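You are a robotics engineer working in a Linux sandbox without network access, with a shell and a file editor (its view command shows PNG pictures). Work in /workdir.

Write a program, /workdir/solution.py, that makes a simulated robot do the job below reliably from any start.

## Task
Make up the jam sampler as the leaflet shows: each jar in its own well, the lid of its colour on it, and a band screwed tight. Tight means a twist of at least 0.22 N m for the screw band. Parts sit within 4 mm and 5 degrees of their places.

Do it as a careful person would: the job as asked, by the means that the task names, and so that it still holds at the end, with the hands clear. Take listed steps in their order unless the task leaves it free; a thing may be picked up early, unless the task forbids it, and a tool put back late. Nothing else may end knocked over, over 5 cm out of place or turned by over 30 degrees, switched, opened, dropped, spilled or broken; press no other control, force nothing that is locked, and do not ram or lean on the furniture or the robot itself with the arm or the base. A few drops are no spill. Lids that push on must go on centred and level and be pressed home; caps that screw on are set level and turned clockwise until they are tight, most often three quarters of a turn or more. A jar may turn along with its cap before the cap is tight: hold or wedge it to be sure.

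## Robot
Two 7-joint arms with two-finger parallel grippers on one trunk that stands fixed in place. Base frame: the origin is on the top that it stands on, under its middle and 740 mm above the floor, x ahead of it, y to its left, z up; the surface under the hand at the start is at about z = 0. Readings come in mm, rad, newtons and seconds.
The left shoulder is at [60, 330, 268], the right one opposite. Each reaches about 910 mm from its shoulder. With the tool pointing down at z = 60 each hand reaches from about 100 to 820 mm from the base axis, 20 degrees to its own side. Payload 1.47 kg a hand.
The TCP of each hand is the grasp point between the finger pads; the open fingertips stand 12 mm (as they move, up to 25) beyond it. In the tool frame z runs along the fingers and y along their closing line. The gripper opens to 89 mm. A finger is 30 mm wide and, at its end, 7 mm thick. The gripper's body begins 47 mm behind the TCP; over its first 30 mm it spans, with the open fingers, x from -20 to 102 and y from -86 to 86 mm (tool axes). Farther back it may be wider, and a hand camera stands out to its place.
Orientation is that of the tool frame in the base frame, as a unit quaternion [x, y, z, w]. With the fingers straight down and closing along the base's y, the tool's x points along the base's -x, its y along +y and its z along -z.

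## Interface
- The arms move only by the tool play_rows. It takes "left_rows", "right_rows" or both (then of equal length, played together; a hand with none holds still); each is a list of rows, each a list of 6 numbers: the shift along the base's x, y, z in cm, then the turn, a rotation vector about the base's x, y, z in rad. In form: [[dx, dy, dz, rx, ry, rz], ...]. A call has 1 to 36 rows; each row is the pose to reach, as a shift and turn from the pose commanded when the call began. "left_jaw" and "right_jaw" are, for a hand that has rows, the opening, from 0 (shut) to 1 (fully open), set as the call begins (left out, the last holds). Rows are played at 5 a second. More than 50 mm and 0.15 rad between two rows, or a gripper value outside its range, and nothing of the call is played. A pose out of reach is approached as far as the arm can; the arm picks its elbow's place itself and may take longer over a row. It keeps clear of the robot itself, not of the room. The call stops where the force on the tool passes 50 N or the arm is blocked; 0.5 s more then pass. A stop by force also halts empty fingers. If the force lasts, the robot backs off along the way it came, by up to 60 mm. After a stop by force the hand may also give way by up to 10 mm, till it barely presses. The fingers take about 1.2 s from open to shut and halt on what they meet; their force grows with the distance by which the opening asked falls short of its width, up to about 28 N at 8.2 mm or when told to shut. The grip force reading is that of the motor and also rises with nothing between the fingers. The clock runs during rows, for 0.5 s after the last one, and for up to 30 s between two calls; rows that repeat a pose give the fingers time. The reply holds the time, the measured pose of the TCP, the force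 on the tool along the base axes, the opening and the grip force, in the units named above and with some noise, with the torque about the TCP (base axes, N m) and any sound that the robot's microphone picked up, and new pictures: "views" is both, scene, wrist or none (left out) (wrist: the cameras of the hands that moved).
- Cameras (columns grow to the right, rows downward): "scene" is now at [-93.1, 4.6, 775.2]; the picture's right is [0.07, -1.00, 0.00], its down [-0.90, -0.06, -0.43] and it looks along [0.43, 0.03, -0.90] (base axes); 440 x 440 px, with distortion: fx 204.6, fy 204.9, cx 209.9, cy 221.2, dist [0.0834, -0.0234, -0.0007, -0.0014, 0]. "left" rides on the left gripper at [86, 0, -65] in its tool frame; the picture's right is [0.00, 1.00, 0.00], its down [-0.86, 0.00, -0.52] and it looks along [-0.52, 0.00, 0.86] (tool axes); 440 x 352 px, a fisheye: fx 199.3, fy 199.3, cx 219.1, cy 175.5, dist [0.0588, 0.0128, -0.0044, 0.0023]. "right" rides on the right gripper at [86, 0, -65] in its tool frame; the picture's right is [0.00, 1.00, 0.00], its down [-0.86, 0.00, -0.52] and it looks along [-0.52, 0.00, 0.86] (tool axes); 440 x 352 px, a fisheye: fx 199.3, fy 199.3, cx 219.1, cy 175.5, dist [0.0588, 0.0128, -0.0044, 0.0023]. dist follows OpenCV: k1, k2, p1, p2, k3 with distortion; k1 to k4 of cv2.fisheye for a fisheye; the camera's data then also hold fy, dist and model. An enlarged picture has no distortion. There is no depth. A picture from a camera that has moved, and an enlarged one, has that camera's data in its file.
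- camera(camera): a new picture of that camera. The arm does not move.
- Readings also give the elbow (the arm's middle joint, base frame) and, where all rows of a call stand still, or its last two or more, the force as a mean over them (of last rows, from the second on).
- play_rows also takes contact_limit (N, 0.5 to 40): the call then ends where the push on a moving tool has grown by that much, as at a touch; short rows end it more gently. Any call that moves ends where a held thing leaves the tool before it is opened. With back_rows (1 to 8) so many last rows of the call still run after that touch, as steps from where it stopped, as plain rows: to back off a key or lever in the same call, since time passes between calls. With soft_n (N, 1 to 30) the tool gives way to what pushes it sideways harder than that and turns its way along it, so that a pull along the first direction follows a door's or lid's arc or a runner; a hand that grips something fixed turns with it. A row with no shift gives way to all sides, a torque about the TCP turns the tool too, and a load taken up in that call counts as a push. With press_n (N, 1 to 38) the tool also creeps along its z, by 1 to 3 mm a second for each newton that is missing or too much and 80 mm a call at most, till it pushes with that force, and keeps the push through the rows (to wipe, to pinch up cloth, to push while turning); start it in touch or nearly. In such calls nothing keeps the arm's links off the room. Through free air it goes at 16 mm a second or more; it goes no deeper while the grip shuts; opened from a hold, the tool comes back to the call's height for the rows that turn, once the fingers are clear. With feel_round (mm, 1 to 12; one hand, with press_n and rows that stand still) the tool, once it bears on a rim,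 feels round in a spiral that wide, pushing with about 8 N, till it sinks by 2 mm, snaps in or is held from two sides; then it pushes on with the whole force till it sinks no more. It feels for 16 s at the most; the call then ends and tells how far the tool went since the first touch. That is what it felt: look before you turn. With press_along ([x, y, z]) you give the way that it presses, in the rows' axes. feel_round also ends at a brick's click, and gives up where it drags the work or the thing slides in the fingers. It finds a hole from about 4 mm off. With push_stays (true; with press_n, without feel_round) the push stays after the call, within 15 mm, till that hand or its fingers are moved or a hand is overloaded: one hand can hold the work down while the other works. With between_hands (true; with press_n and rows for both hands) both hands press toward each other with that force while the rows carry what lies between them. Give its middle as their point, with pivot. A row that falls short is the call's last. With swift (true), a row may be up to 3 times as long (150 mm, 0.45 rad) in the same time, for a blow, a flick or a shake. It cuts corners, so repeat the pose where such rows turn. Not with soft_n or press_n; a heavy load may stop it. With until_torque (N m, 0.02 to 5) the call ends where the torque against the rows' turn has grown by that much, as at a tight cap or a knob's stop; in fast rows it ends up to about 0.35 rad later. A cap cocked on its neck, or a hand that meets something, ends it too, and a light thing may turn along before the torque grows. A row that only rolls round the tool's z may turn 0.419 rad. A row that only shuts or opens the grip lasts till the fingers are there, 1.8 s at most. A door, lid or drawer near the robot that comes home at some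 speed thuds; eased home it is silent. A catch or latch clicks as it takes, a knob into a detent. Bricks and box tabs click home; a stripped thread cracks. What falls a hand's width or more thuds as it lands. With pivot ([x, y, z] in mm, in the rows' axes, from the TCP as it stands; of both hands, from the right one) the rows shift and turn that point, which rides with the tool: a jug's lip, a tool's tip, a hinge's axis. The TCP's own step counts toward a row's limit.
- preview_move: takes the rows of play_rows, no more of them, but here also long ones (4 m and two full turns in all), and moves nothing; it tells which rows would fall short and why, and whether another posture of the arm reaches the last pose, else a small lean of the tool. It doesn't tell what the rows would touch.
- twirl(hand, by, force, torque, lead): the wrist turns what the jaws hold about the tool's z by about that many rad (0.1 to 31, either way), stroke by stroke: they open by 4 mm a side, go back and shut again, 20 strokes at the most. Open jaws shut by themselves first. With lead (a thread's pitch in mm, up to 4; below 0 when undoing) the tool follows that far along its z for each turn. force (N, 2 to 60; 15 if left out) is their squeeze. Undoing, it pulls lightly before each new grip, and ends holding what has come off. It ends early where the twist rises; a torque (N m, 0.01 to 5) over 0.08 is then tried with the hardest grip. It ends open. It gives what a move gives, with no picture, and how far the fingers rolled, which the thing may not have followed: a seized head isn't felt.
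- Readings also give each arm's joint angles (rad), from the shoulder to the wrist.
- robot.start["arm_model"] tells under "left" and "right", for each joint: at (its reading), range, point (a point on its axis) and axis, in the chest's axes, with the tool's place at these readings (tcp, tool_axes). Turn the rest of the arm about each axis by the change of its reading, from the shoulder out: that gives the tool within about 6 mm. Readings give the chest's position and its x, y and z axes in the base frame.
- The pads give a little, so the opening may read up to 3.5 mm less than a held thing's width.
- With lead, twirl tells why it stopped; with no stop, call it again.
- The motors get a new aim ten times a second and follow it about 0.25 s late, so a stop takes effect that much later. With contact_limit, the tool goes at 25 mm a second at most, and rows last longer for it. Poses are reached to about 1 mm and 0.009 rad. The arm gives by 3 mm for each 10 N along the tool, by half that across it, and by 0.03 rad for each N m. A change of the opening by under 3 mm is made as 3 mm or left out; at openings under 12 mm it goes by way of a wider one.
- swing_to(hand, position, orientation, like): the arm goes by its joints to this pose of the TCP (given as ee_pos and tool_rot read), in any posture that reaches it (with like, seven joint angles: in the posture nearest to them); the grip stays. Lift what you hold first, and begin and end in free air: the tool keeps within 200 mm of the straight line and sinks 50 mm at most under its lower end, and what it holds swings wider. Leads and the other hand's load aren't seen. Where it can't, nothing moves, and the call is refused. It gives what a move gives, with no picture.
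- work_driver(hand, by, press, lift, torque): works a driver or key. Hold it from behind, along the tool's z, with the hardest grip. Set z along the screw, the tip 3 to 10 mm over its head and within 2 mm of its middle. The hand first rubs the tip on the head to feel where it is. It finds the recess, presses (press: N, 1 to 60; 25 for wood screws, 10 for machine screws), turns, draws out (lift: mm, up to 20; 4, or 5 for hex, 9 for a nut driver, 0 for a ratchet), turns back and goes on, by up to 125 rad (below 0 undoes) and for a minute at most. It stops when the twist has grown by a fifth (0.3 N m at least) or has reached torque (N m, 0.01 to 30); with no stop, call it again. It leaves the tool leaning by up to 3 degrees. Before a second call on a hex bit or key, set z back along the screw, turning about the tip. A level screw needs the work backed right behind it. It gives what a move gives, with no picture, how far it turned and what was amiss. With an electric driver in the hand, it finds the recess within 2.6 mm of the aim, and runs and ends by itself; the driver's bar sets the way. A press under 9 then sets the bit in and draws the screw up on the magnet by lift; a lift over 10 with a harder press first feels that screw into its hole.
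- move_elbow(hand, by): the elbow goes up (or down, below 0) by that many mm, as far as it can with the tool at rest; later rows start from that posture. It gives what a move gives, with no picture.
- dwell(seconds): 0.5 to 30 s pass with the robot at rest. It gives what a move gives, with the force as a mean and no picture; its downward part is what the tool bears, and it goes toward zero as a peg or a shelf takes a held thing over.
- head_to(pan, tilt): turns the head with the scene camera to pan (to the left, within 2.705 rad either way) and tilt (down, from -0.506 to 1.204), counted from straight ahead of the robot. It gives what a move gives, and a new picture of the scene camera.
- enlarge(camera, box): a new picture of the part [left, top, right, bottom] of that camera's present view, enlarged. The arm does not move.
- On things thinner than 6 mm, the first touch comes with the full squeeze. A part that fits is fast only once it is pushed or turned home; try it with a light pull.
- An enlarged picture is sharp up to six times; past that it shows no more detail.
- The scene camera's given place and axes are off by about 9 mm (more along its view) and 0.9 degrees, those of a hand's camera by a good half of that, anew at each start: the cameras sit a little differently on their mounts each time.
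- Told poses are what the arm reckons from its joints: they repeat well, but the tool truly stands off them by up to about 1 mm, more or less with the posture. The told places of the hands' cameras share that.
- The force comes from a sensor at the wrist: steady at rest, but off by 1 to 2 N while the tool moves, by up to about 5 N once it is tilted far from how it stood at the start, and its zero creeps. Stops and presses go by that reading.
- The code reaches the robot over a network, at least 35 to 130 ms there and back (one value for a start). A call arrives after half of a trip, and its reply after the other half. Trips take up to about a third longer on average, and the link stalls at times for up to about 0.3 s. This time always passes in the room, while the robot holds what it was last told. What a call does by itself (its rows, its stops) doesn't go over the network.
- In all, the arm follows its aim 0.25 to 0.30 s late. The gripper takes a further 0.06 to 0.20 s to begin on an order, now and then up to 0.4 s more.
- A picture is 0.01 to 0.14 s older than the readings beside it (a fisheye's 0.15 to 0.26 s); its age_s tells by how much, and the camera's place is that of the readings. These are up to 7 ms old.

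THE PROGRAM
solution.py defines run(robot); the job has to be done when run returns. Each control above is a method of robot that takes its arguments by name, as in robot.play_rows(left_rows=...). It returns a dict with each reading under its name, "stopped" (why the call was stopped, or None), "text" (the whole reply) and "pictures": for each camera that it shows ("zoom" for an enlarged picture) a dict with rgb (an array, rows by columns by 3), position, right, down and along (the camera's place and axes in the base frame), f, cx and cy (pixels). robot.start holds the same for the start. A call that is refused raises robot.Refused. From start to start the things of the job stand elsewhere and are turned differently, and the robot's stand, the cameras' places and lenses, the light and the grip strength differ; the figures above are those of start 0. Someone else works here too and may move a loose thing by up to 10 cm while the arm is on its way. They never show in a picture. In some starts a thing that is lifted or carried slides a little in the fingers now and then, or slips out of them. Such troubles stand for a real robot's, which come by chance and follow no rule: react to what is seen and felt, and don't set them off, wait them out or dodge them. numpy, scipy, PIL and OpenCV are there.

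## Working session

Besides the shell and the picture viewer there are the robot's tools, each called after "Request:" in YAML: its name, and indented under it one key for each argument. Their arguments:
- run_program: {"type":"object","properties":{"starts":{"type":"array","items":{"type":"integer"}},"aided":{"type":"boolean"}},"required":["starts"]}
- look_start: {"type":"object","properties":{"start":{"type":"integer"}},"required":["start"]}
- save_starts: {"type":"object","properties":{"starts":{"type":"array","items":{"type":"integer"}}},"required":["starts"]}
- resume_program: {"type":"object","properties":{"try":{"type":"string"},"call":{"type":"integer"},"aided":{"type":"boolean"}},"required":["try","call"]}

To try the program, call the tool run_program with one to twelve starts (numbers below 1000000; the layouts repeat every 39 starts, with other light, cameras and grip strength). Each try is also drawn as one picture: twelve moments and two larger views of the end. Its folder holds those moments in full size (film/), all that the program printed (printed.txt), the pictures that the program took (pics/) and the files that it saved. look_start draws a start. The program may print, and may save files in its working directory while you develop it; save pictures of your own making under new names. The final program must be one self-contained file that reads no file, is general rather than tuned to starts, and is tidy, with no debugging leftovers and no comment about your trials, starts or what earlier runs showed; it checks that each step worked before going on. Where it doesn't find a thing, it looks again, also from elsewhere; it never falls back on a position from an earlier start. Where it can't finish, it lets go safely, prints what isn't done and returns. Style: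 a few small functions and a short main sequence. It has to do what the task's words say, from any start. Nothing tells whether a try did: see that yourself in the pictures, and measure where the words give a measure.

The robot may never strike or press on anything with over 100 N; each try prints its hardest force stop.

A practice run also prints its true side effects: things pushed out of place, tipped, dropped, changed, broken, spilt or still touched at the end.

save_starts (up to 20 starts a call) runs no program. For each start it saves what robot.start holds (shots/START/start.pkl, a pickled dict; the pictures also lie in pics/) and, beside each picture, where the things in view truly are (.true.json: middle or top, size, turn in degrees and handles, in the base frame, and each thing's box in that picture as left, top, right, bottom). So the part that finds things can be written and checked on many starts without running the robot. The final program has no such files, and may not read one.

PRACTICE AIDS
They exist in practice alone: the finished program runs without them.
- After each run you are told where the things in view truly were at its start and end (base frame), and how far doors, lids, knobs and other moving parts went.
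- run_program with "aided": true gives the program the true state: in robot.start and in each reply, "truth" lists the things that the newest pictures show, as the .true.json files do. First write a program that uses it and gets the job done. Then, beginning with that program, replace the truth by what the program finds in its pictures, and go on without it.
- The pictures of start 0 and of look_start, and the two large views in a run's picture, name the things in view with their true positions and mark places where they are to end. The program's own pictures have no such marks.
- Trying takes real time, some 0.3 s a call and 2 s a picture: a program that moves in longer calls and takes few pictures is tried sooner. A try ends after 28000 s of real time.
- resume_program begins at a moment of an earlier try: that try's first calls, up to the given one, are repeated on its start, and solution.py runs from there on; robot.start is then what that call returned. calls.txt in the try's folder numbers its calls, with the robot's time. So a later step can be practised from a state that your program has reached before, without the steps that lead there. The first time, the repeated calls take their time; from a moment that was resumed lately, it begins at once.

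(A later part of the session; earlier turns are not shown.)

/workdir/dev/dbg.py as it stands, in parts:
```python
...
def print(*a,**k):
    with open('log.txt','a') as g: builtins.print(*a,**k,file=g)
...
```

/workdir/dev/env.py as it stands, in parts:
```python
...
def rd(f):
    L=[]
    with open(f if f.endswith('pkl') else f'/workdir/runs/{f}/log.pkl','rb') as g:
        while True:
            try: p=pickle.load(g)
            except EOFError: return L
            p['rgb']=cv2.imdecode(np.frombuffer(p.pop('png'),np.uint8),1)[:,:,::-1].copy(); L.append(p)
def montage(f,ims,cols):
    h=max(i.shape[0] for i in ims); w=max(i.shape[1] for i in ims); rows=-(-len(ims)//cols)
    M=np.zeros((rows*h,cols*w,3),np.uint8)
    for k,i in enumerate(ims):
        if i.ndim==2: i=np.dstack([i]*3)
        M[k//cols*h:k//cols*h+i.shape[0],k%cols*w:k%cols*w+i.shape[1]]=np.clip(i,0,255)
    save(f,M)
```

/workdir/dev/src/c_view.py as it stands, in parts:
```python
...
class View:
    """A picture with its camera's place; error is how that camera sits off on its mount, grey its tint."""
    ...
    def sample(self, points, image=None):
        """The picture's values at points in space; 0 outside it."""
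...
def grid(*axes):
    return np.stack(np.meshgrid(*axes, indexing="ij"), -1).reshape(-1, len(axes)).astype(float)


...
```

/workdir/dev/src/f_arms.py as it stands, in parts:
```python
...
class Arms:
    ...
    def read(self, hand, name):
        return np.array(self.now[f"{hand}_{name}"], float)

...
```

```bash
cd /workdir; cat dev/src/c_view.py dev/src/d_find.py dev/src/e_plan.py dev/src/f_arms.py
```

```text
# ---------------------------------------------------------------- cameras

class View:
    """A picture with its camera's place; error is how that camera sits off on its mount, grey its tint."""

    def __init__(self, picture, error=np.zeros(6), grey=np.ones(3)):
        self.picture = picture
        self.rgb = picture["rgb"].astype(np.float32) / np.float32(grey)
        self.set_error(error)

    def set_error(self, error):
        told = np.array([self.picture[name] for name in ("right", "down", "along")], float).T
        self.origin = np.array(self.picture["position"], float) + told @ error[:3]
        self.axes = told @ Rotation.from_rotvec(error[3:]).as_matrix()

    def project(self, points):
        lens = self.picture
        x, y, z = np.moveaxis((points - self.origin) @ self.axes, -1, 0)
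        if lens.get("model") == "fisheye":
            off_axis = np.maximum(np.hypot(x, y), 1e-9)
            angle = np.arctan2(off_axis, z)
            scale = angle * np.polyval([*lens["dist"][::-1], 1], angle**2) / off_axis
        else:
            scale = 1 / np.maximum(z, 1e-3)
            if "dist" in lens:
                square = np.minimum((x * x + y * y) * scale**2, 3)
                scale = scale * (1 + lens["dist"][0] * square + lens["dist"][1] * square**2)
        return np.stack([lens["cx"] + lens["f"] * x * scale, lens["cy"] + lens.get("fy", lens["f"]) * y * scale], -1)

    def sample(self, points, image=None):
        """The picture's values at points in space; 0 outside it."""
        image = self.rgb if image is None else image
        pixels = self.project(points).astype(np.float32).reshape(-1, 2)
        padded = np.pad(pixels, ((0, -len(pixels) % 1024), (0, 0))).reshape(-1, 1024, 2)
        values = cv2.remap(image, padded, None, cv2.INTER_LINEAR).reshape(-1, *image.shape[2:])
        return values[:len(pixels)].reshape(*points.shape[:-1], *image.shape[2:])


def grid(*axes):
    return np.stack(np.meshgrid(*axes, indexing="ij"), -1).reshape(-1, len(axes)).astype(float)


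def best_frame(score, xs, ys, yaws):
    """The level frame (x, y, yaw) with the highest score(places, yaw), and that score."""
    places = grid(xs, ys, [0])
    scores = np.array([score(places[:, None], yaw) for yaw in yaws])
    i, j = np.unravel_index(scores.argmax(), scores.shape)
    return np.append(places[j, :2], yaws[i]), scores.max()


# ---------------------------------------------------------------- finding things

def find_leaflet(view):
    """The frame of the leaflet, a pale sheet that leans back, and how clear its outline is."""
    def outline(margin):
        half, low, high = 210 + margin, -margin / 306, 1 + margin / 306
        points = np.vstack([grid(np.linspace(-190, 190, 9), [low, high]), grid([-half, half], np.linspace(0.07, 0.93, 6))])
        return np.column_stack([points[:, 0], 153 * points[:, 1] - 96, 265 * points[:, 1]])

    def score(places, yaw):
        inner, outer = (view.sample(places + from_frame((0, 0, yaw), outline(margin)), pale) for margin in (-9, 9))
        return np.tanh((inner - outer) / (0.1 * (inner + outer) + 1e-3)).mean(1)

    pale = np.maximum(2 * view.rgb.min(-1) - view.rgb.max(-1), 0)
    return best_frame(score, np.arange(480, 760, 7), np.arange(-450, 450, 7), np.radians(np.arange(-117, -62, 3)))


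# ---------------------------------------------------------------- planning

CRUISE = 175.0
AZIMUTHS = np.radians(np.arange(0, 360, 10))


class Part:
    """A jar, lid or band: top is the middle of its upper face, axis that face's normal."""

    def __init__(self, kind, colour, top, axis=UP, score=0.0):
        self.kind, self.colour, self.top, self.axis, self.score = kind, colour, np.array(top, float), axis, score


class Table:
    """Where things stand, as last seen."""

    def __init__(self):
        self.caddy = self.leaflet = None
        self.loose, self.placed, self.pedestals = [], [], []

    def well(self, colour, z=CADDY_TOP):
        return from_frame(self.caddy, [WELL_X[colour], WELL_Y, z])

    def gap(self, points, but=None):
        """Distance of points from the nearest obstacle, leaving out what stands at the place but."""
        posts = [(*part.top[:2], part.kind.radius, part.top[2]) for part in self.loose + self.placed]
        posts += [(x, y, 36, 20) for x, y in self.pedestals]
        gaps = [post_gap(points, *post) for post in posts if but is None or np.hypot(*(but[:2] - post[:2])) > 15]
        gaps += [robot_gap(points), caddy_gap(points, self.caddy), leaflet_gap(points, self.leaflet) - 15,
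                 neighbours_gap(points, self.leaflet)]
        return np.minimum.reduce(gaps)

    def room(self, hand, poses, opening, but=None):
        """For each pose, how much is to spare, both round the hand and in the arm's reach."""
        centres, radii = arm_balls(hand, poses, opening)
        reach = np.linalg.norm(wrist_offset(hand, poses), axis=1)
        roll = np.abs(poses[:, 3] - bearing(hand, poses))
        return np.minimum.reduce([(self.gap(centres, but) - radii).min(1),
                                  (reach - 190) / 3, (705 - reach) / 2, (2.9 - roll) * 50])


def crowding(room):
    """Cost of having little room."""
    return np.exp(np.minimum(2 - room / 5, 20))


def ranked_grips(table, hand, point, lean, opening, azimuths=AZIMUTHS, roll=0.0):
    """(cost, pose) for gripping at point, the best first."""
    poses = grip_poses(hand, point, azimuths, lean)
    room = np.minimum(table.room(hand, poses, opening, point), table.room(hand, at_height(poses, CRUISE), opening))
    costs = crowding(room) + 0.3 * np.abs(poses[:, 3] - bearing(hand, poses) - roll)
    return [(costs[i], poses[i]) for i in np.argsort(costs)]


def transfer_plans(table, part, target, busy_hand):
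    """(hand, pose to pick, pose to place) for bringing part to target, the best first."""
    kind, plans = part.kind, []
    for hand, lean in product(HANDS, np.radians([0, 15, -15, 28, -28, 38])):
        place_cost, place = ranked_grips(table, hand, target - kind.grip * UP, lean, kind.opening)[0]
        cost = place_cost + 5 * abs(lean) + 0.5 * (hand != busy_hand) + np.linalg.norm(part.top - SHOULDER[hand]) / 300
        for pick_cost, pick in ranked_grips(table, hand, part.top - kind.grip * UP, lean, kind.opening)[:7:3]:
            plans.append((cost + pick_cost, hand, pick, place))
    return sorted(plans, key=lambda plan: plan[0])


STROKE = np.array([0, 0, 0, 0.4, 0])


def tightening_plans(table, top, busy_hand):
    """(cost, turning hand, its pose on the band, the other hand's on the jar), leaning apart, the best first."""
    plans = []
    for hand in HANDS:
        other = OTHER[hand]
        turns = np.vstack([grip_poses(hand, top - 13 * UP, AZIMUTHS, lean) for lean in np.radians([28, 35, 42, 48])])
        holds = np.vstack([grip_poses(other, at_height(top, 32), AZIMUTHS, lean) for lean in np.radians([38, 44, 50])])
        holds = shifted(holds, 14 * heading(holds[:, 3]))
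        turn_costs = crowding(np.minimum(table.room(hand, turns, 66, top), table.room(hand, turns - STROKE, 66, top)))
        turn_costs += np.abs(np.linalg.norm(wrist_offset(hand, turns), axis=1) - 420) / 300 + 0.3 * (hand != busy_hand)
        hold_costs = crowding(np.minimum(table.room(other, shifted(holds, 5 * UP), 70, top),
                                         table.room(other, backed_off(holds), 70, top)))
        hold_costs += np.abs(np.linalg.norm(wrist_offset(other, holds), axis=1) - 420) / 300 + 3 * np.abs(holds[:, 4] - 0.77)
        few = np.argsort(hold_costs)[:60]
        for i in np.argsort(turn_costs)[:110]:
            gap = np.minimum(arms_gap(other, holds[few], turns[i]), arms_gap(other, holds[few], turns[i] - STROKE))
            costs = turn_costs[i] + hold_costs[few] + crowding(gap) + 4 * np.abs(holds[few, 4] + turns[i, 4] - 1.5)
            costs += np.abs(wrap(holds[few, 3] - turns[i, 3] + STROKE[3] / 3 + np.pi))
            plans.append((costs.min(), hand, turns[i], holds[few[costs.argmin()]]))
    return sorted(plans, key=lambda plan: plan[0])


def route(table, hand, start, goal, other_pose):
    """Corners of the roomiest way from start to goal: straight over, drawn in toward the shoulder, or high."""
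    def drawn_in(pose, radius):
        return shifted(pose, min(radius - np.linalg.norm(wrist_offset(hand, pose)[:2]), 0) * heading(bearing(hand, pose)))

    ways = []
    for z, radius in product((CRUISE, 340), (700, 420, 300)):
        first, last = (at_height(pose, max(pose[2], z)) for pose in (start, goal))
        for corners in ([first, drawn_in(first, radius), drawn_in(last, radius), last],
                        [first, drawn_in(last, radius), last], [first, drawn_in(first, radius), last]):
            poses = path(hand, [start, *corners, goal])
            aloft = poses[poses[:, 2] >= CRUISE - 1]
            room = min(table.room(hand, shifted(aloft, -40 * UP), 74).min(), arms_gap(hand, aloft, other_pose).min())
            ways.append((crowding(room) + len(poses) / 20, [*corners, goal]))
    return min(ways, key=lambda way: way[0])[1]


# ---------------------------------------------------------------- moving

PARKED_JOINTS = [-0.5, -0.4, -0.65, 2.05, -0.2, 1.4, 0.2]


def parking_pose(hand):
    azimuth = 1.25 * SIDE[hand]
    return np.array([*at_height(SHOULDER[hand] + 400 * heading(azimuth), 320), azimuth, 0])


class Arms:
    """The robot's two arms, moved by poses."""

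    def __init__(self, robot, table):
        self.robot, self.table, self.now = robot, table, robot.start
        self.busy = "right"

    def read(self, hand, name):
        return np.array(self.now[f"{hand}_{name}"], float)

    def axes(self, hand):
        return Rotation.from_quat(self.read(hand, "tool_rot")).as_matrix()

    def pose(self, hand):
        """The measured pose, its azimuth wound as the last joint is."""
        axes = self.axes(hand)
        angles = np.arctan2(axes[0, 1], -axes[1, 1]), np.arctan2(-axes[2, 0], -axes[2, 2])
        pose = np.append(self.read(hand, "ee_pos"), angles)
        middle = bearing(hand, pose) + 0.3 * SIDE[hand] * self.read(hand, "joint angles")[6]
        pose[3] = middle + wrap(pose[3] - middle)
        return pose

    def rows(self, hand, poses):
        turns = Rotation.from_matrix(tool_axes(poses) @ self.axes(hand).T).as_rotvec()
        return np.hstack([(poses[:, :3] - self.read(hand, "ee_pos")) / 10, turns])

    def play(self, hand, rows, opening=None, **options):
        """Plays rows; true if something stopped them."""
        options[f"{hand}_rows"] = np.asarray(rows, float).tolist()
        if opening is not None:
            options[f"{hand}_jaw"] = opening / FULL_OPENING
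        self.now = self.robot.play_rows(**options)
        return bool(self.now["stopped"])

    def set_jaws(self, hand, opening):
        self.play(hand, np.zeros((1, 6)), opening)

    def reaches(self, hand, corners):
        poses = path(hand, [self.pose(hand), *corners])
        poses = poses[np.linspace(len(poses) - 1, 0, min(len(poses), 36)).astype(int)[::-1]]
        return "every row is in reach" in self.robot.preview_move(**{f"{hand}_rows": self.rows(hand, poses).tolist()})

    def move(self, hand, *corners, opening=None):
        """Moves through free air; true if it arrived."""
        poses = path(hand, [self.pose(hand), *corners])
        while len(poses):
            rows = self.rows(hand, poses[:36])
            rows = rows[:np.append(np.linalg.norm(rows[:, 3:], axis=1) > 3, True).argmax()]
            if self.play(hand, rows, opening) or np.linalg.norm(self.pose(hand)[:3] - poses[len(rows) - 1, :3]) > 7:
                return False
            poses = poses[len(rows):]
        return True

    def feel(self, hand, goal, limit=3.0):
        """Creeps to goal; true if it touched something on the way."""
        start = self.pose(hand)
        count = int(np.clip(np.linalg.norm(goal[:3] - start[:3]) / 4, 2, 36))
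        return self.play(hand, self.rows(hand, np.linspace(start, goal, count + 1)[1:]), contact_limit=limit)

    def way_to(self, hand, goal):
        return route(self.table, hand, self.pose(hand), goal, self.pose(OTHER[hand]))

    def travel(self, hand, goal, opening=None):
        return self.move(hand, *self.way_to(hand, goal), opening=opening)

    def park(self, hand):
        """Takes the arm aside and untwists it there."""
        goal = parking_pose(hand)
        arrived = np.linalg.norm(self.pose(hand) - goal) < 20 or self.travel(hand, goal)
        if not arrived and self.pose(hand)[2] < CRUISE + 60:
            raise GiveUp(f"the {hand} arm cannot get out of the way")
        if not arrived or np.abs(self.read(hand, "joint angles") - PARKED_JOINTS).max() > 0.5:
            self.now = self.robot.swing_to(hand=hand, position=goal[:3].tolist(), like=PARKED_JOINTS,
                                           orientation=Rotation.from_matrix(tool_axes(goal)).as_quat().tolist())

    def call_up(self, hand):
        """Clears the table for this hand."""
        self.park(OTHER[hand])
        if np.abs(self.read(hand, "joint angles")[[2, 4]]).max() > 1.4:
            self.park(hand)
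        self.busy = hand

    def stand_back(self):
        """Parks both arms by a high way, before anything on the table is known."""
        for hand in sorted(HANDS, key=lambda hand: -SIDE[hand] * self.pose(hand)[1]):
            self.move(hand, at_height(self.pose(hand), 320), parking_pose(hand))
```

```bash
cd /workdir; cat dev/dbg.py dev/env.py dev/collect.py dev/plan_test.py dev/util.py dev/mont.py
```

```text
# ======== debug appendix
import time, pickle
np.set_printoptions(precision=1,suppress=True,linewidth=220)
import builtins
def print(*a,**k):
    with open('log.txt','a') as g: builtins.print(*a,**k,file=g)
FL={'strawberry':'red','grape':'purple','peach':'orange','mint':'green'}
def table_of(T,t=None):
    t=t or Table(); t.loose=[]
    for x in T:
        n=x['name']; c=x['centre']; top=[c[0],c[1],x['foot_top_z'][1]]
        if n=='jam caddy': t.caddy=np.array([c[0],c[1],np.radians(x['yaw'])])
        elif 'leaflet' in n: t.leaflet=np.array([c[0],c[1],np.radians(x['yaw'])])
        elif n.endswith('jam jar'): t.loose.append(Part(JAR,FL[n.split()[0]],top))
        elif n.endswith('flat lid'): t.loose.append(Part(LID,n.split()[0],top)); t.pedestals.append(c[:2])
        elif n=='screw band': t.loose.append(Part(BAND,None,top))
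    return t
def deg(p): return np.r_[p[:3],np.degrees(p[3:])]
class Logged:
    def __init__(s,robot): s.r=robot; s.start=robot.start; s.Refused=robot.Refused; s.n=0; s.log=[]; s.last=robot.start; s.truth=robot.start.get('truth')
    def __getattr__(s,name):
        def f(**k):
            s.n+=1; t0=time.time()
            try: r=getattr(s.r,name)(**k)
            except s.Refused as e: print('   REFUSED',name,e); raise
            if 'left_ee_pos' in r: s.last=r
            if r.get('truth'): s.truth=r['truth']
            h='left' if ('left_rows' in k or 'left' in (k.get('hand'),k.get('camera'))) else 'right'
            if name=='preview_move':
                if 'every row' not in r['text']: print(f'  #{s.n} preview',r['text'][:230])
            elif name in('play_rows','swing_to','move_elbow'):
                R=Rotation.from_quat(r[h+'_tool_rot']).as_matrix()
                o={a:b for a,b in k.items() if 'rows' not in a and a!='pivot'}
                print(f"  #{s.n} t{r['time']:.0f} {h[0]} n{len(k.get(h+'_rows',[]))}",np.array(r[h+'_ee_pos']),'%.0f/%.1f'%(np.degrees(np.arctan2(R[0,1],-R[1,1])),np.degrees(np.arctan2(-R[2,0],-R[2,2]))),'F',np.array(r[h+'_contact_force']),'Tz',r[h+'_wrist_torque'][2],'w',r[h+'_width'],'q',np.array(r[h+'_joint angles']),' '.join(f'{a[-9:]}={b:.2f}' if isinstance(b,float) else f'{a[-9:]}={b}' for a,b in o.items()),(r['stopped'] or '')[11:110])
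            if r.get('pictures'):
                for c,p in r['pictures'].items():
                    q={a:b for a,b in p.items() if a!='rgb'}; q['png']=cv2.imencode('.png',np.ascontiguousarray(p['rgb'][:,:,::-1]))[1].tobytes()
                    q.update(cam=k.get('camera',c),n=s.n,truth=r.get('truth'),tag=TAG[0],readings={a:b for a,b in s.last.items() if a.startswith(('left_','right_','time'))})
                    with open('log.pkl','ab') as g: pickle.dump(q,g)
            return r
        return f
TAG=['']
import sys,time,glob,pickle,json; sys.path.insert(0,'/workdir/dev')
from util import things,load,save
exec(''.join(open(f).read() for f in sorted(glob.glob('/workdir/dev/src/*.py')))+open('/workdir/dev/dbg.py').read())
del print
def rd(f):
    L=[]
    with open(f if f.endswith('pkl') else f'/workdir/runs/{f}/log.pkl','rb') as g:
        while True:
            try: p=pickle.load(g)
            except EOFError: return L
            p['rgb']=cv2.imdecode(np.frombuffer(p.pop('png'),np.uint8),1)[:,:,::-1].copy(); L.append(p)
def montage(f,ims,cols):
    h=max(i.shape[0] for i in ims); w=max(i.shape[1] for i in ims); rows=-(-len(ims)//cols)
    M=np.zeros((rows*h,cols*w,3),np.uint8)
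    for k,i in enumerate(ims):
        if i.ndim==2: i=np.dstack([i]*3)
        M[k//cols*h:k//cols*h+i.shape[0],k%cols*w:k%cols*w+i.shape[1]]=np.clip(i,0,255)
    save(f,M)
def run(robot):
    robot=Logged(robot); t=Table(); A=Arms(robot,t)
    A.stand_back()
    TAG[0]='survey'
    T={}
    def note(r):
        for x in r['truth']: T[(x['name'],tuple(x['centre']))]=x
    r=robot.head_to(pan=0.0,tilt=1.1); note(r); t.leaflet,sc=find_leaflet(View(r['pictures']['scene']))
    note(robot.enlarge(camera='scene',box=[50,90,250,290])); note(robot.enlarge(camera='scene',box=[180,90,380,290]))
    for h in HANDS: note(robot.camera(camera=h))
    table_of(T.values(),t); print('leaflet',t.leaflet,np.degrees(t.leaflet[2]),sc)
    for h in HANDS:
        A.call_up(h); TAG[0]='calib'
        d=t.caddy[:2]-SHOULDER[h][:2]; b=np.arctan2(d[1],d[0]); r=np.clip(np.hypot(*d),290,600)
        for roll,z,side in((0,290,0),(1.6,200,-40),(-1.6,200,40)):
            p=np.array([*at_height(SHOULDER[h]+r*heading(b)+side*heading(b+np.pi/2),z),b+roll,0])
            A.travel(h,p); robot.dwell(seconds=0.5); robot.camera(camera=h)
        n=0
        for kind in (JAR,LID,BAND):
            n=0
            for p in [p for p in t.loose if p.kind is kind]:
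                pl=transfer_plans(t,p,t.well(p.colour or 'orange',kind.end_top),None)[0]
                if pl[1]!=h or n>=2: continue
                n+=1; TAG[0]='hover '+kind.name
                hov=at_height(pl[2],122); w=A.way_to(h,hov)
                print(kind.name,p.top,deg(pl[2]),A.reaches(h,w+[pl[2]]))
                A.move(h,*w,opening=kind.opening)
                robot.enlarge(camera=h,box=[130,70,310,250])
import sys,time; sys.path.insert(0,'/workdir/dev')
from util import things
exec(''.join(open(f'/workdir/dev/src/{f}.py').read() for f in('a_head','b_geom','e_plan')))
np.set_printoptions(precision=1,suppress=True,linewidth=200)
FL={'strawberry':'red','grape':'purple','peach':'orange','mint':'green'}
def table_of(T):
    t=Table(); t.leaflet=np.array([630,-100,-np.pi/2])
    for x in T:
        n=x['name']; c=x['centre']; top=[c[0],c[1],x['foot_top_z'][1]]
        if n=='jam caddy': t.caddy=np.array([c[0],c[1],np.radians(x['yaw'])])
        elif 'leaflet' in n: t.leaflet=np.array([c[0],c[1],np.radians(x['yaw'])])
        elif n.endswith('jam jar'): t.loose.append(Part(JAR,FL[n.split()[0]],top))
        elif n.endswith('flat lid'): t.loose.append(Part(LID,n.split()[0],top)); t.pedestals.append(c[:2])
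        elif n=='screw band': t.loose.append(Part(BAND,None,top))
    return t
if __name__=='__main__':
  for s in range(39):
    t=table_of(things(s)); out=[]; t0=time.time()
    for kind in (JAR,LID,BAND):
        P=sorted([p for p in t.loose if p.kind is kind],key=lambda p:p.top[1]); cs=sorted(COLOURS,key=lambda c:t.well(c)[1])
        for p,c in zip(P,cs):
            tg=t.well(p.colour or c,kind.end_top); pl=transfer_plans(t,p,tg,'right')[0]
            r=min(t.room(pl[1],pl[2][None],kind.opening,p.top)[0],t.room(pl[1],pl[3][None],kind.opening,tg)[0])
            out.append(f"{pl[1][0]}{np.degrees(pl[2][4]):.0f}/{r:.0f}")
            t.loose.remove(p); p.top=tg-(5*UP if kind is BAND else 0); t.placed.append(p)
    print(s,' '.join(out),end=' || ')
    for c in COLOURS:
        pl=tightening_plans(t,t.well(c,85),'right')[0]
        print(pl[1][0],'%.0f/%.0f %.0f/%.0f'%(*np.degrees(pl[2][3:]),*np.degrees(pl[3][3:])),'[%.1f]'%pl[0],end='; ')
    print('%.1f'%(time.time()-t0))
import json,cv2,numpy as np,glob,pickle
np.set_printoptions(precision=2,suppress=True,linewidth=200)
def load(f):
    p=json.load(open(f[:-4]+'.json')); p={k:(np.array(v) if isinstance(v,list) else v) for k,v in p.items()}
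    p['rgb']=cv2.imread(f)[:,:,::-1].copy(); return p
def project(p,P):
    d=np.asarray(P,float)-p['position']; x,y,z=d@p['right'],d@p['down'],d@p['along']
    m=p.get('model')
    if m=='fisheye':
        r=np.hypot(x,y); t=np.arctan2(r,z); k=p['dist']; s=t*(1+k[0]*t**2+k[1]*t**4+k[2]*t**6+k[3]*t**8)/np.maximum(r,1e-9); u,v=x*s,y*s
    else:
        z=np.maximum(z,1e-3); u,v=x/z,y/z
        if m=='radial':
            k=p['dist']; r2=u*u+v*v; s=1+k[0]*r2+k[1]*r2**2+k[4]*r2**3
            u,v=u*s+2*k[2]*u*v+k[3]*(r2+2*u*u),v*s+k[2]*(r2+2*v*v)+2*k[3]*u*v
    return np.stack([p['cx']+p['f']*u,p['cy']+p.get('fy',p['f'])*v],-1)
def rect(p,c,yaw,z,hw,hh,res):
    a,b=np.meshgrid(np.arange(-hw,hw+1e-6,res),-np.arange(-hh,hh+1e-6,res))
    P=np.stack([c[0]+a*np.cos(yaw)-b*np.sin(yaw),c[1]+a*np.sin(yaw)+b*np.cos(yaw),a*0+z],-1)
    return cv2.remap(p['rgb'],project(p,P).astype(np.float32),None,cv2.INTER_LINEAR)
def things(s):
    th={}
    for c in ['scene','left','right']:
        for t in json.load(open(f'/workdir/shots/{s%39}/pics/000_{c}.true.json'))['things']: th[(t['name'],tuple(t['centre']))]=t
    return list(th.values())
def save(f,im): cv2.imwrite(f,im[:,:,::-1])
import sys,cv2,numpy as np
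def mont(files,out,cols=3,scale=1.0,crop=None):
    ims=[cv2.imread(f) if isinstance(f,str) else f for f in files]
    if crop: ims=[i[crop[1]:crop[3],crop[0]:crop[2]] for i in ims]
    ims=[cv2.resize(i,None,fx=scale,fy=scale,interpolation=cv2.INTER_CUBIC if scale>=1 else cv2.INTER_AREA) for i in ims]
    h=max(i.shape[0] for i in ims);w=max(i.shape[1] for i in ims)
    rows=(len(ims)+cols-1)//cols
    M=np.zeros((rows*h,cols*w,3),np.uint8)
    for k,i in enumerate(ims):
        M[k//cols*h:k//cols*h+i.shape[0],k%cols*w:k%cols*w+i.shape[1]]=i
    cv2.imwrite(out,M)
if __name__=='__main__':
    mont(sys.argv[4:],sys.argv[1],int(sys.argv[2]),float(sys.argv[3]))
```

```bash
cd /workdir; cat > dev/v1.py <<'E'
exec(open('/workdir/dev/env.py').read())
L=rd('018_start2')
print([(p['cam'],p['tag'],p['rgb'].shape[:2]) for p in L])
print({k:v for k,v in L[0].items() if k not in('rgb','truth','readings')})
print(L[0]['truth'][:3])
montage('view/a.png',[p['rgb'] for p in L[:12]],4)
E
python3 dev/v1.py
```

```text
[('scene', 'survey', (440, 440)), ('scene', 'survey', (440, 440)), ('scene', 'survey', (440, 440)), ('left', 'survey', (352, 440)), ('right', 'survey', (352, 440)), ('left', 'calib', (352, 440)), ('left', 'calib', (352, 440)), ('left', 'calib', (352, 440)), ('left', 'hover jar', (440, 440)), ('left', 'hover jar', (440, 440)), ('left', 'hover band', (440, 440)), ('right', 'calib', (352, 440)), ('right', 'calib', (352, 440)), ('right', 'calib', (352, 440)), ('right', 'hover jar', (440, 440)), ('right', 'hover jar', (440, 440)), ('right', 'hover lid', (440, 440)), ('right', 'hover lid', (440, 440)), ('right', 'hover band', (440, 440)), ('right', 'hover band', (440, 440))]
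{'position': array([-91.1,  -0.1, 776.7]), 'right': array([-0., -1.,  0.]), 'down': array([-0.9,  0. , -0.5]), 'along': array([ 0.5, -0. , -0.9]), 'f': 209.7, 'cx': 209.9, 'cy': 221.2, 'fy': 210.1, 'dist': array([ 0.1, -0. , -0. , -0. ,  0. ]), 'model': 'radial', 'age_s': 0.037, 'cam': 'scene', 'n': 4, 'tag': 'survey'}
[{'name': 'jam caddy', 'centre': [318.0, -70.0, 14.0], 'size': [356.0, 108.0, 28.0], 'yaw': -90.0, 'tilt': 0, 'foot_top_z': [0.0, 28.0]}, {'name': 'strawberry jam jar', 'centre': [445.0, -34.0, 35.0], 'size': [56.0, 56.0, 70.0], 'yaw': 158.0, 'tilt': 0, 'foot_top_z': [0.0, 70.0]}, {'name': 'red flat lid', 'centre': [359.0, -414.0, 22.0], 'size': [50.0, 50.0, 4.0], 'yaw': -154.0, 'tilt': 0, 'foot_top_z': [20.0, 24.0]}]
```

View /workdir/view/a.png

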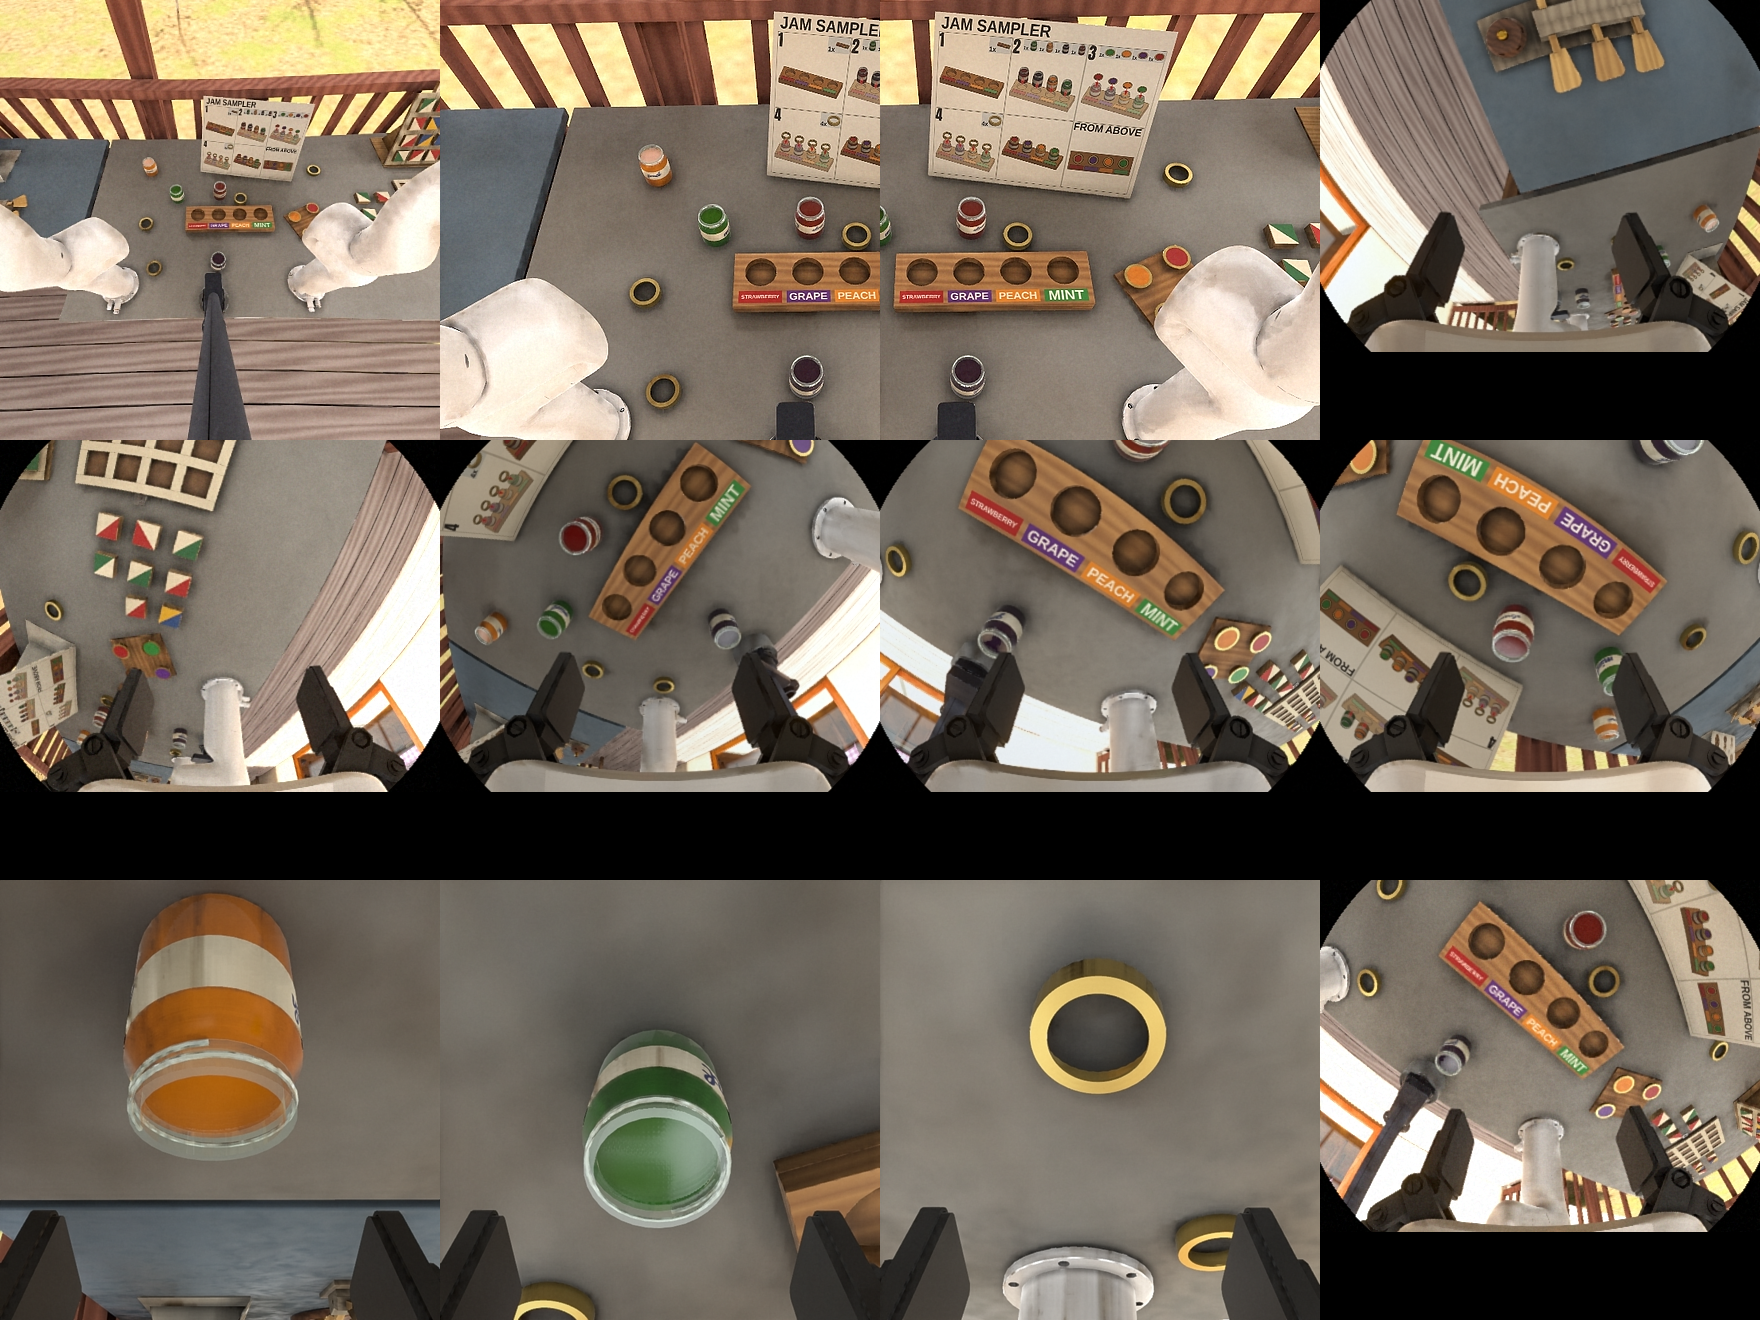

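```bash
cd /workdir; cat > dev/v1.py <<'E'
exec(open('/workdir/dev/env.py').read())
ims=[]
for r in sorted(glob.glob('runs/01[78]*')):
    L=rd(r[5:])
    c=[p for p in L if p['tag']=='calib']
    ims+=[L[2]['rgb'][60:412],c[-2]['rgb']]
montage('view/a.png',ims,4)
E
python3 dev/v1.py
```

```text
(no output)
```

View /workdir/view/a.png

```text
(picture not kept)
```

```bash
cd /workdir; cat > dev/v2.py <<'E'
exec(open('/workdir/dev/env.py').read())
import matplotlib
E
python3 dev/v2.py; python3 -c "import sklearn" 
```

```text
Traceback (most recent call last):
  File "/workdir/dev/v2.py", line 2, in <module>
    import matplotlib
ModuleNotFoundError: No module named 'matplotlib'
Traceback (most recent call last):
  File "<string>", line 1, in <module>
    import sklearn
ModuleNotFoundError: No module named 'sklearn'
```

```bash
cd /workdir; cat > dev/v2.py <<'E'
exec(open('/workdir/dev/env.py').read())
RUNS=[r[5:] for r in sorted(glob.glob('runs/01[78]*'))]
def grey_of(p):
    v=View(p); s=v.sample(grid(np.arange(50,650,12),np.arange(-600,600,12),[0]))
    s=s[(s.min(1)>25)]; s=s[s.min(1)>0.75*s.max(1)]
    return np.median(s/s.mean(1,keepdims=True),0),np.median(s),len(s)
for r in RUNS:
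    L=rd(r)
    print(r,' | '.join('%s %s %d'%(p['cam'][0]+p['tag'][0],' '.join('%.2f'%x for x in grey_of(p)[0][[0,2]]),grey_of(p)[1]) for p in L[:11]))
ims=[]
for r in RUNS:
    ims+=[cv2.resize(p['rgb'],(220,220),interpolation=cv2.INTER_AREA) for p in rd(r) if p['tag']=='hover jar']
montage('view/a.png',ims,8)
E
python3 dev/v2.py
```

```text
017_start3 ss 1.12 0.88 106 | ss 1.12 0.88 107 | ss 1.12 0.88 116 | ls 1.10 0.88 84 | rs 1.12 0.88 92 | lc 1.11 0.88 89 | lc 1.10 0.88 97 | lc 1.10 0.88 98 | lh 1.11 0.88 92 | lh 1.07 0.92 102 | lh 1.10 0.89 97
017_start7 ss 1.02 0.98 105 | ss 1.02 0.98 111 | ss 1.01 0.98 113 | ls 1.05 0.95 101 | rs 1.07 0.93 110 | lc 1.03 0.97 99 | lc 1.04 0.96 115 | lc 1.04 0.96 95 | lh 1.04 0.96 100 | lh 1.04 0.96 100 | lh 1.03 0.97 92
018_start10 ss 1.05 0.94 99 | ss 1.05 0.94 106 | ss 1.06 0.94 111 | ls 1.06 0.95 127 | rs 1.05 0.95 91 | lc 1.04 0.96 120 | lc 1.04 0.96 109 | lc 1.05 0.96 118 | lh 1.05 0.96 102 | lh 1.04 0.97 111 | lh 1.03 0.98 138
018_start18 ss 1.01 1.00 140 | ss 1.01 0.99 109 | ss 1.01 0.99 128 | ls 1.00 1.00 114 | rs 1.02 0.98 99 | lc 1.00 1.00 107 | lc 1.00 1.00 128 | lc 1.00 1.00 137 | lh 1.00 1.00 133 | lh 0.99 1.00 112 | lh 0.99 1.01 121
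018_start2 ss 1.10 0.90 118 | ss 1.10 0.90 113 | ss 1.10 0.90 125 | ls 1.07 0.92 97 | rs 1.09 0.90 107 | lc 1.07 0.92 89 | lc 1.07 0.92 113 | lc 1.07 0.92 106 | lh 1.08 0.91 102 | lh 1.07 0.92 99 | lh 1.06 0.93 119
018_start24 ss 1.02 0.97 122 | ss 1.02 0.97 117 | ss 1.02 0.98 129 | ls 1.03 0.96 106 | rs 1.03 0.97 110 | lc 1.02 0.98 99 | lc 1.01 0.98 122 | lc 1.01 0.98 108 | lh 1.01 0.98 94 | lh 1.01 0.98 96 | lh 1.01 0.98 103
018_start29 ss 1.09 0.91 108 | ss 1.09 0.91 111 | ss 1.08 0.92 116 | ls 1.05 0.95 94 | rs 1.06 0.94 110 | lc 1.04 0.96 106 | lc 1.04 0.97 107 | lc 1.05 0.95 105 | lh 1.04 0.96 126 | lh 1.05 0.96 122 | lh 1.04 0.96 106
018_start34 ss 1.06 0.95 120 | ss 1.06 0.94 118 | ss 1.06 0.95 134 | ls 1.08 0.92 128 | rs 1.04 0.96 109 | lc 1.08 0.93 117 | lc 1.07 0.94 123 | lc 1.08 0.93 118 | lh 1.08 0.93 107 | lh 1.07 0.94 127 | lh 1.07 0.95 148
018_start37 ss 1.08 0.93 104 | ss 1.08 0.93 102 | ss 1.08 0.93 111 | ls 1.08 0.93 91 | rs 1.06 0.94 87 | lc 1.08 0.93 92 | lc 1.08 0.93 100 | lc 1.08 0.93 91 | lh 1.08 0.93 89 | lh 1.08 0.93 91 | lh 1.08 0.93 100
018_start4 ss 1.06 0.94 90 | ss 1.06 0.94 93 | ss 1.06 0.94 96 | ls 1.08 0.93 98 | rs 1.10 0.91 92 | lc 1.08 0.93 105 | lc 1.08 0.93 108 | lc 1.08 0.93 95 | lh 1.08 0.93 97 | lh 1.09 0.92 109 | lh 1.08 0.92 110
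```

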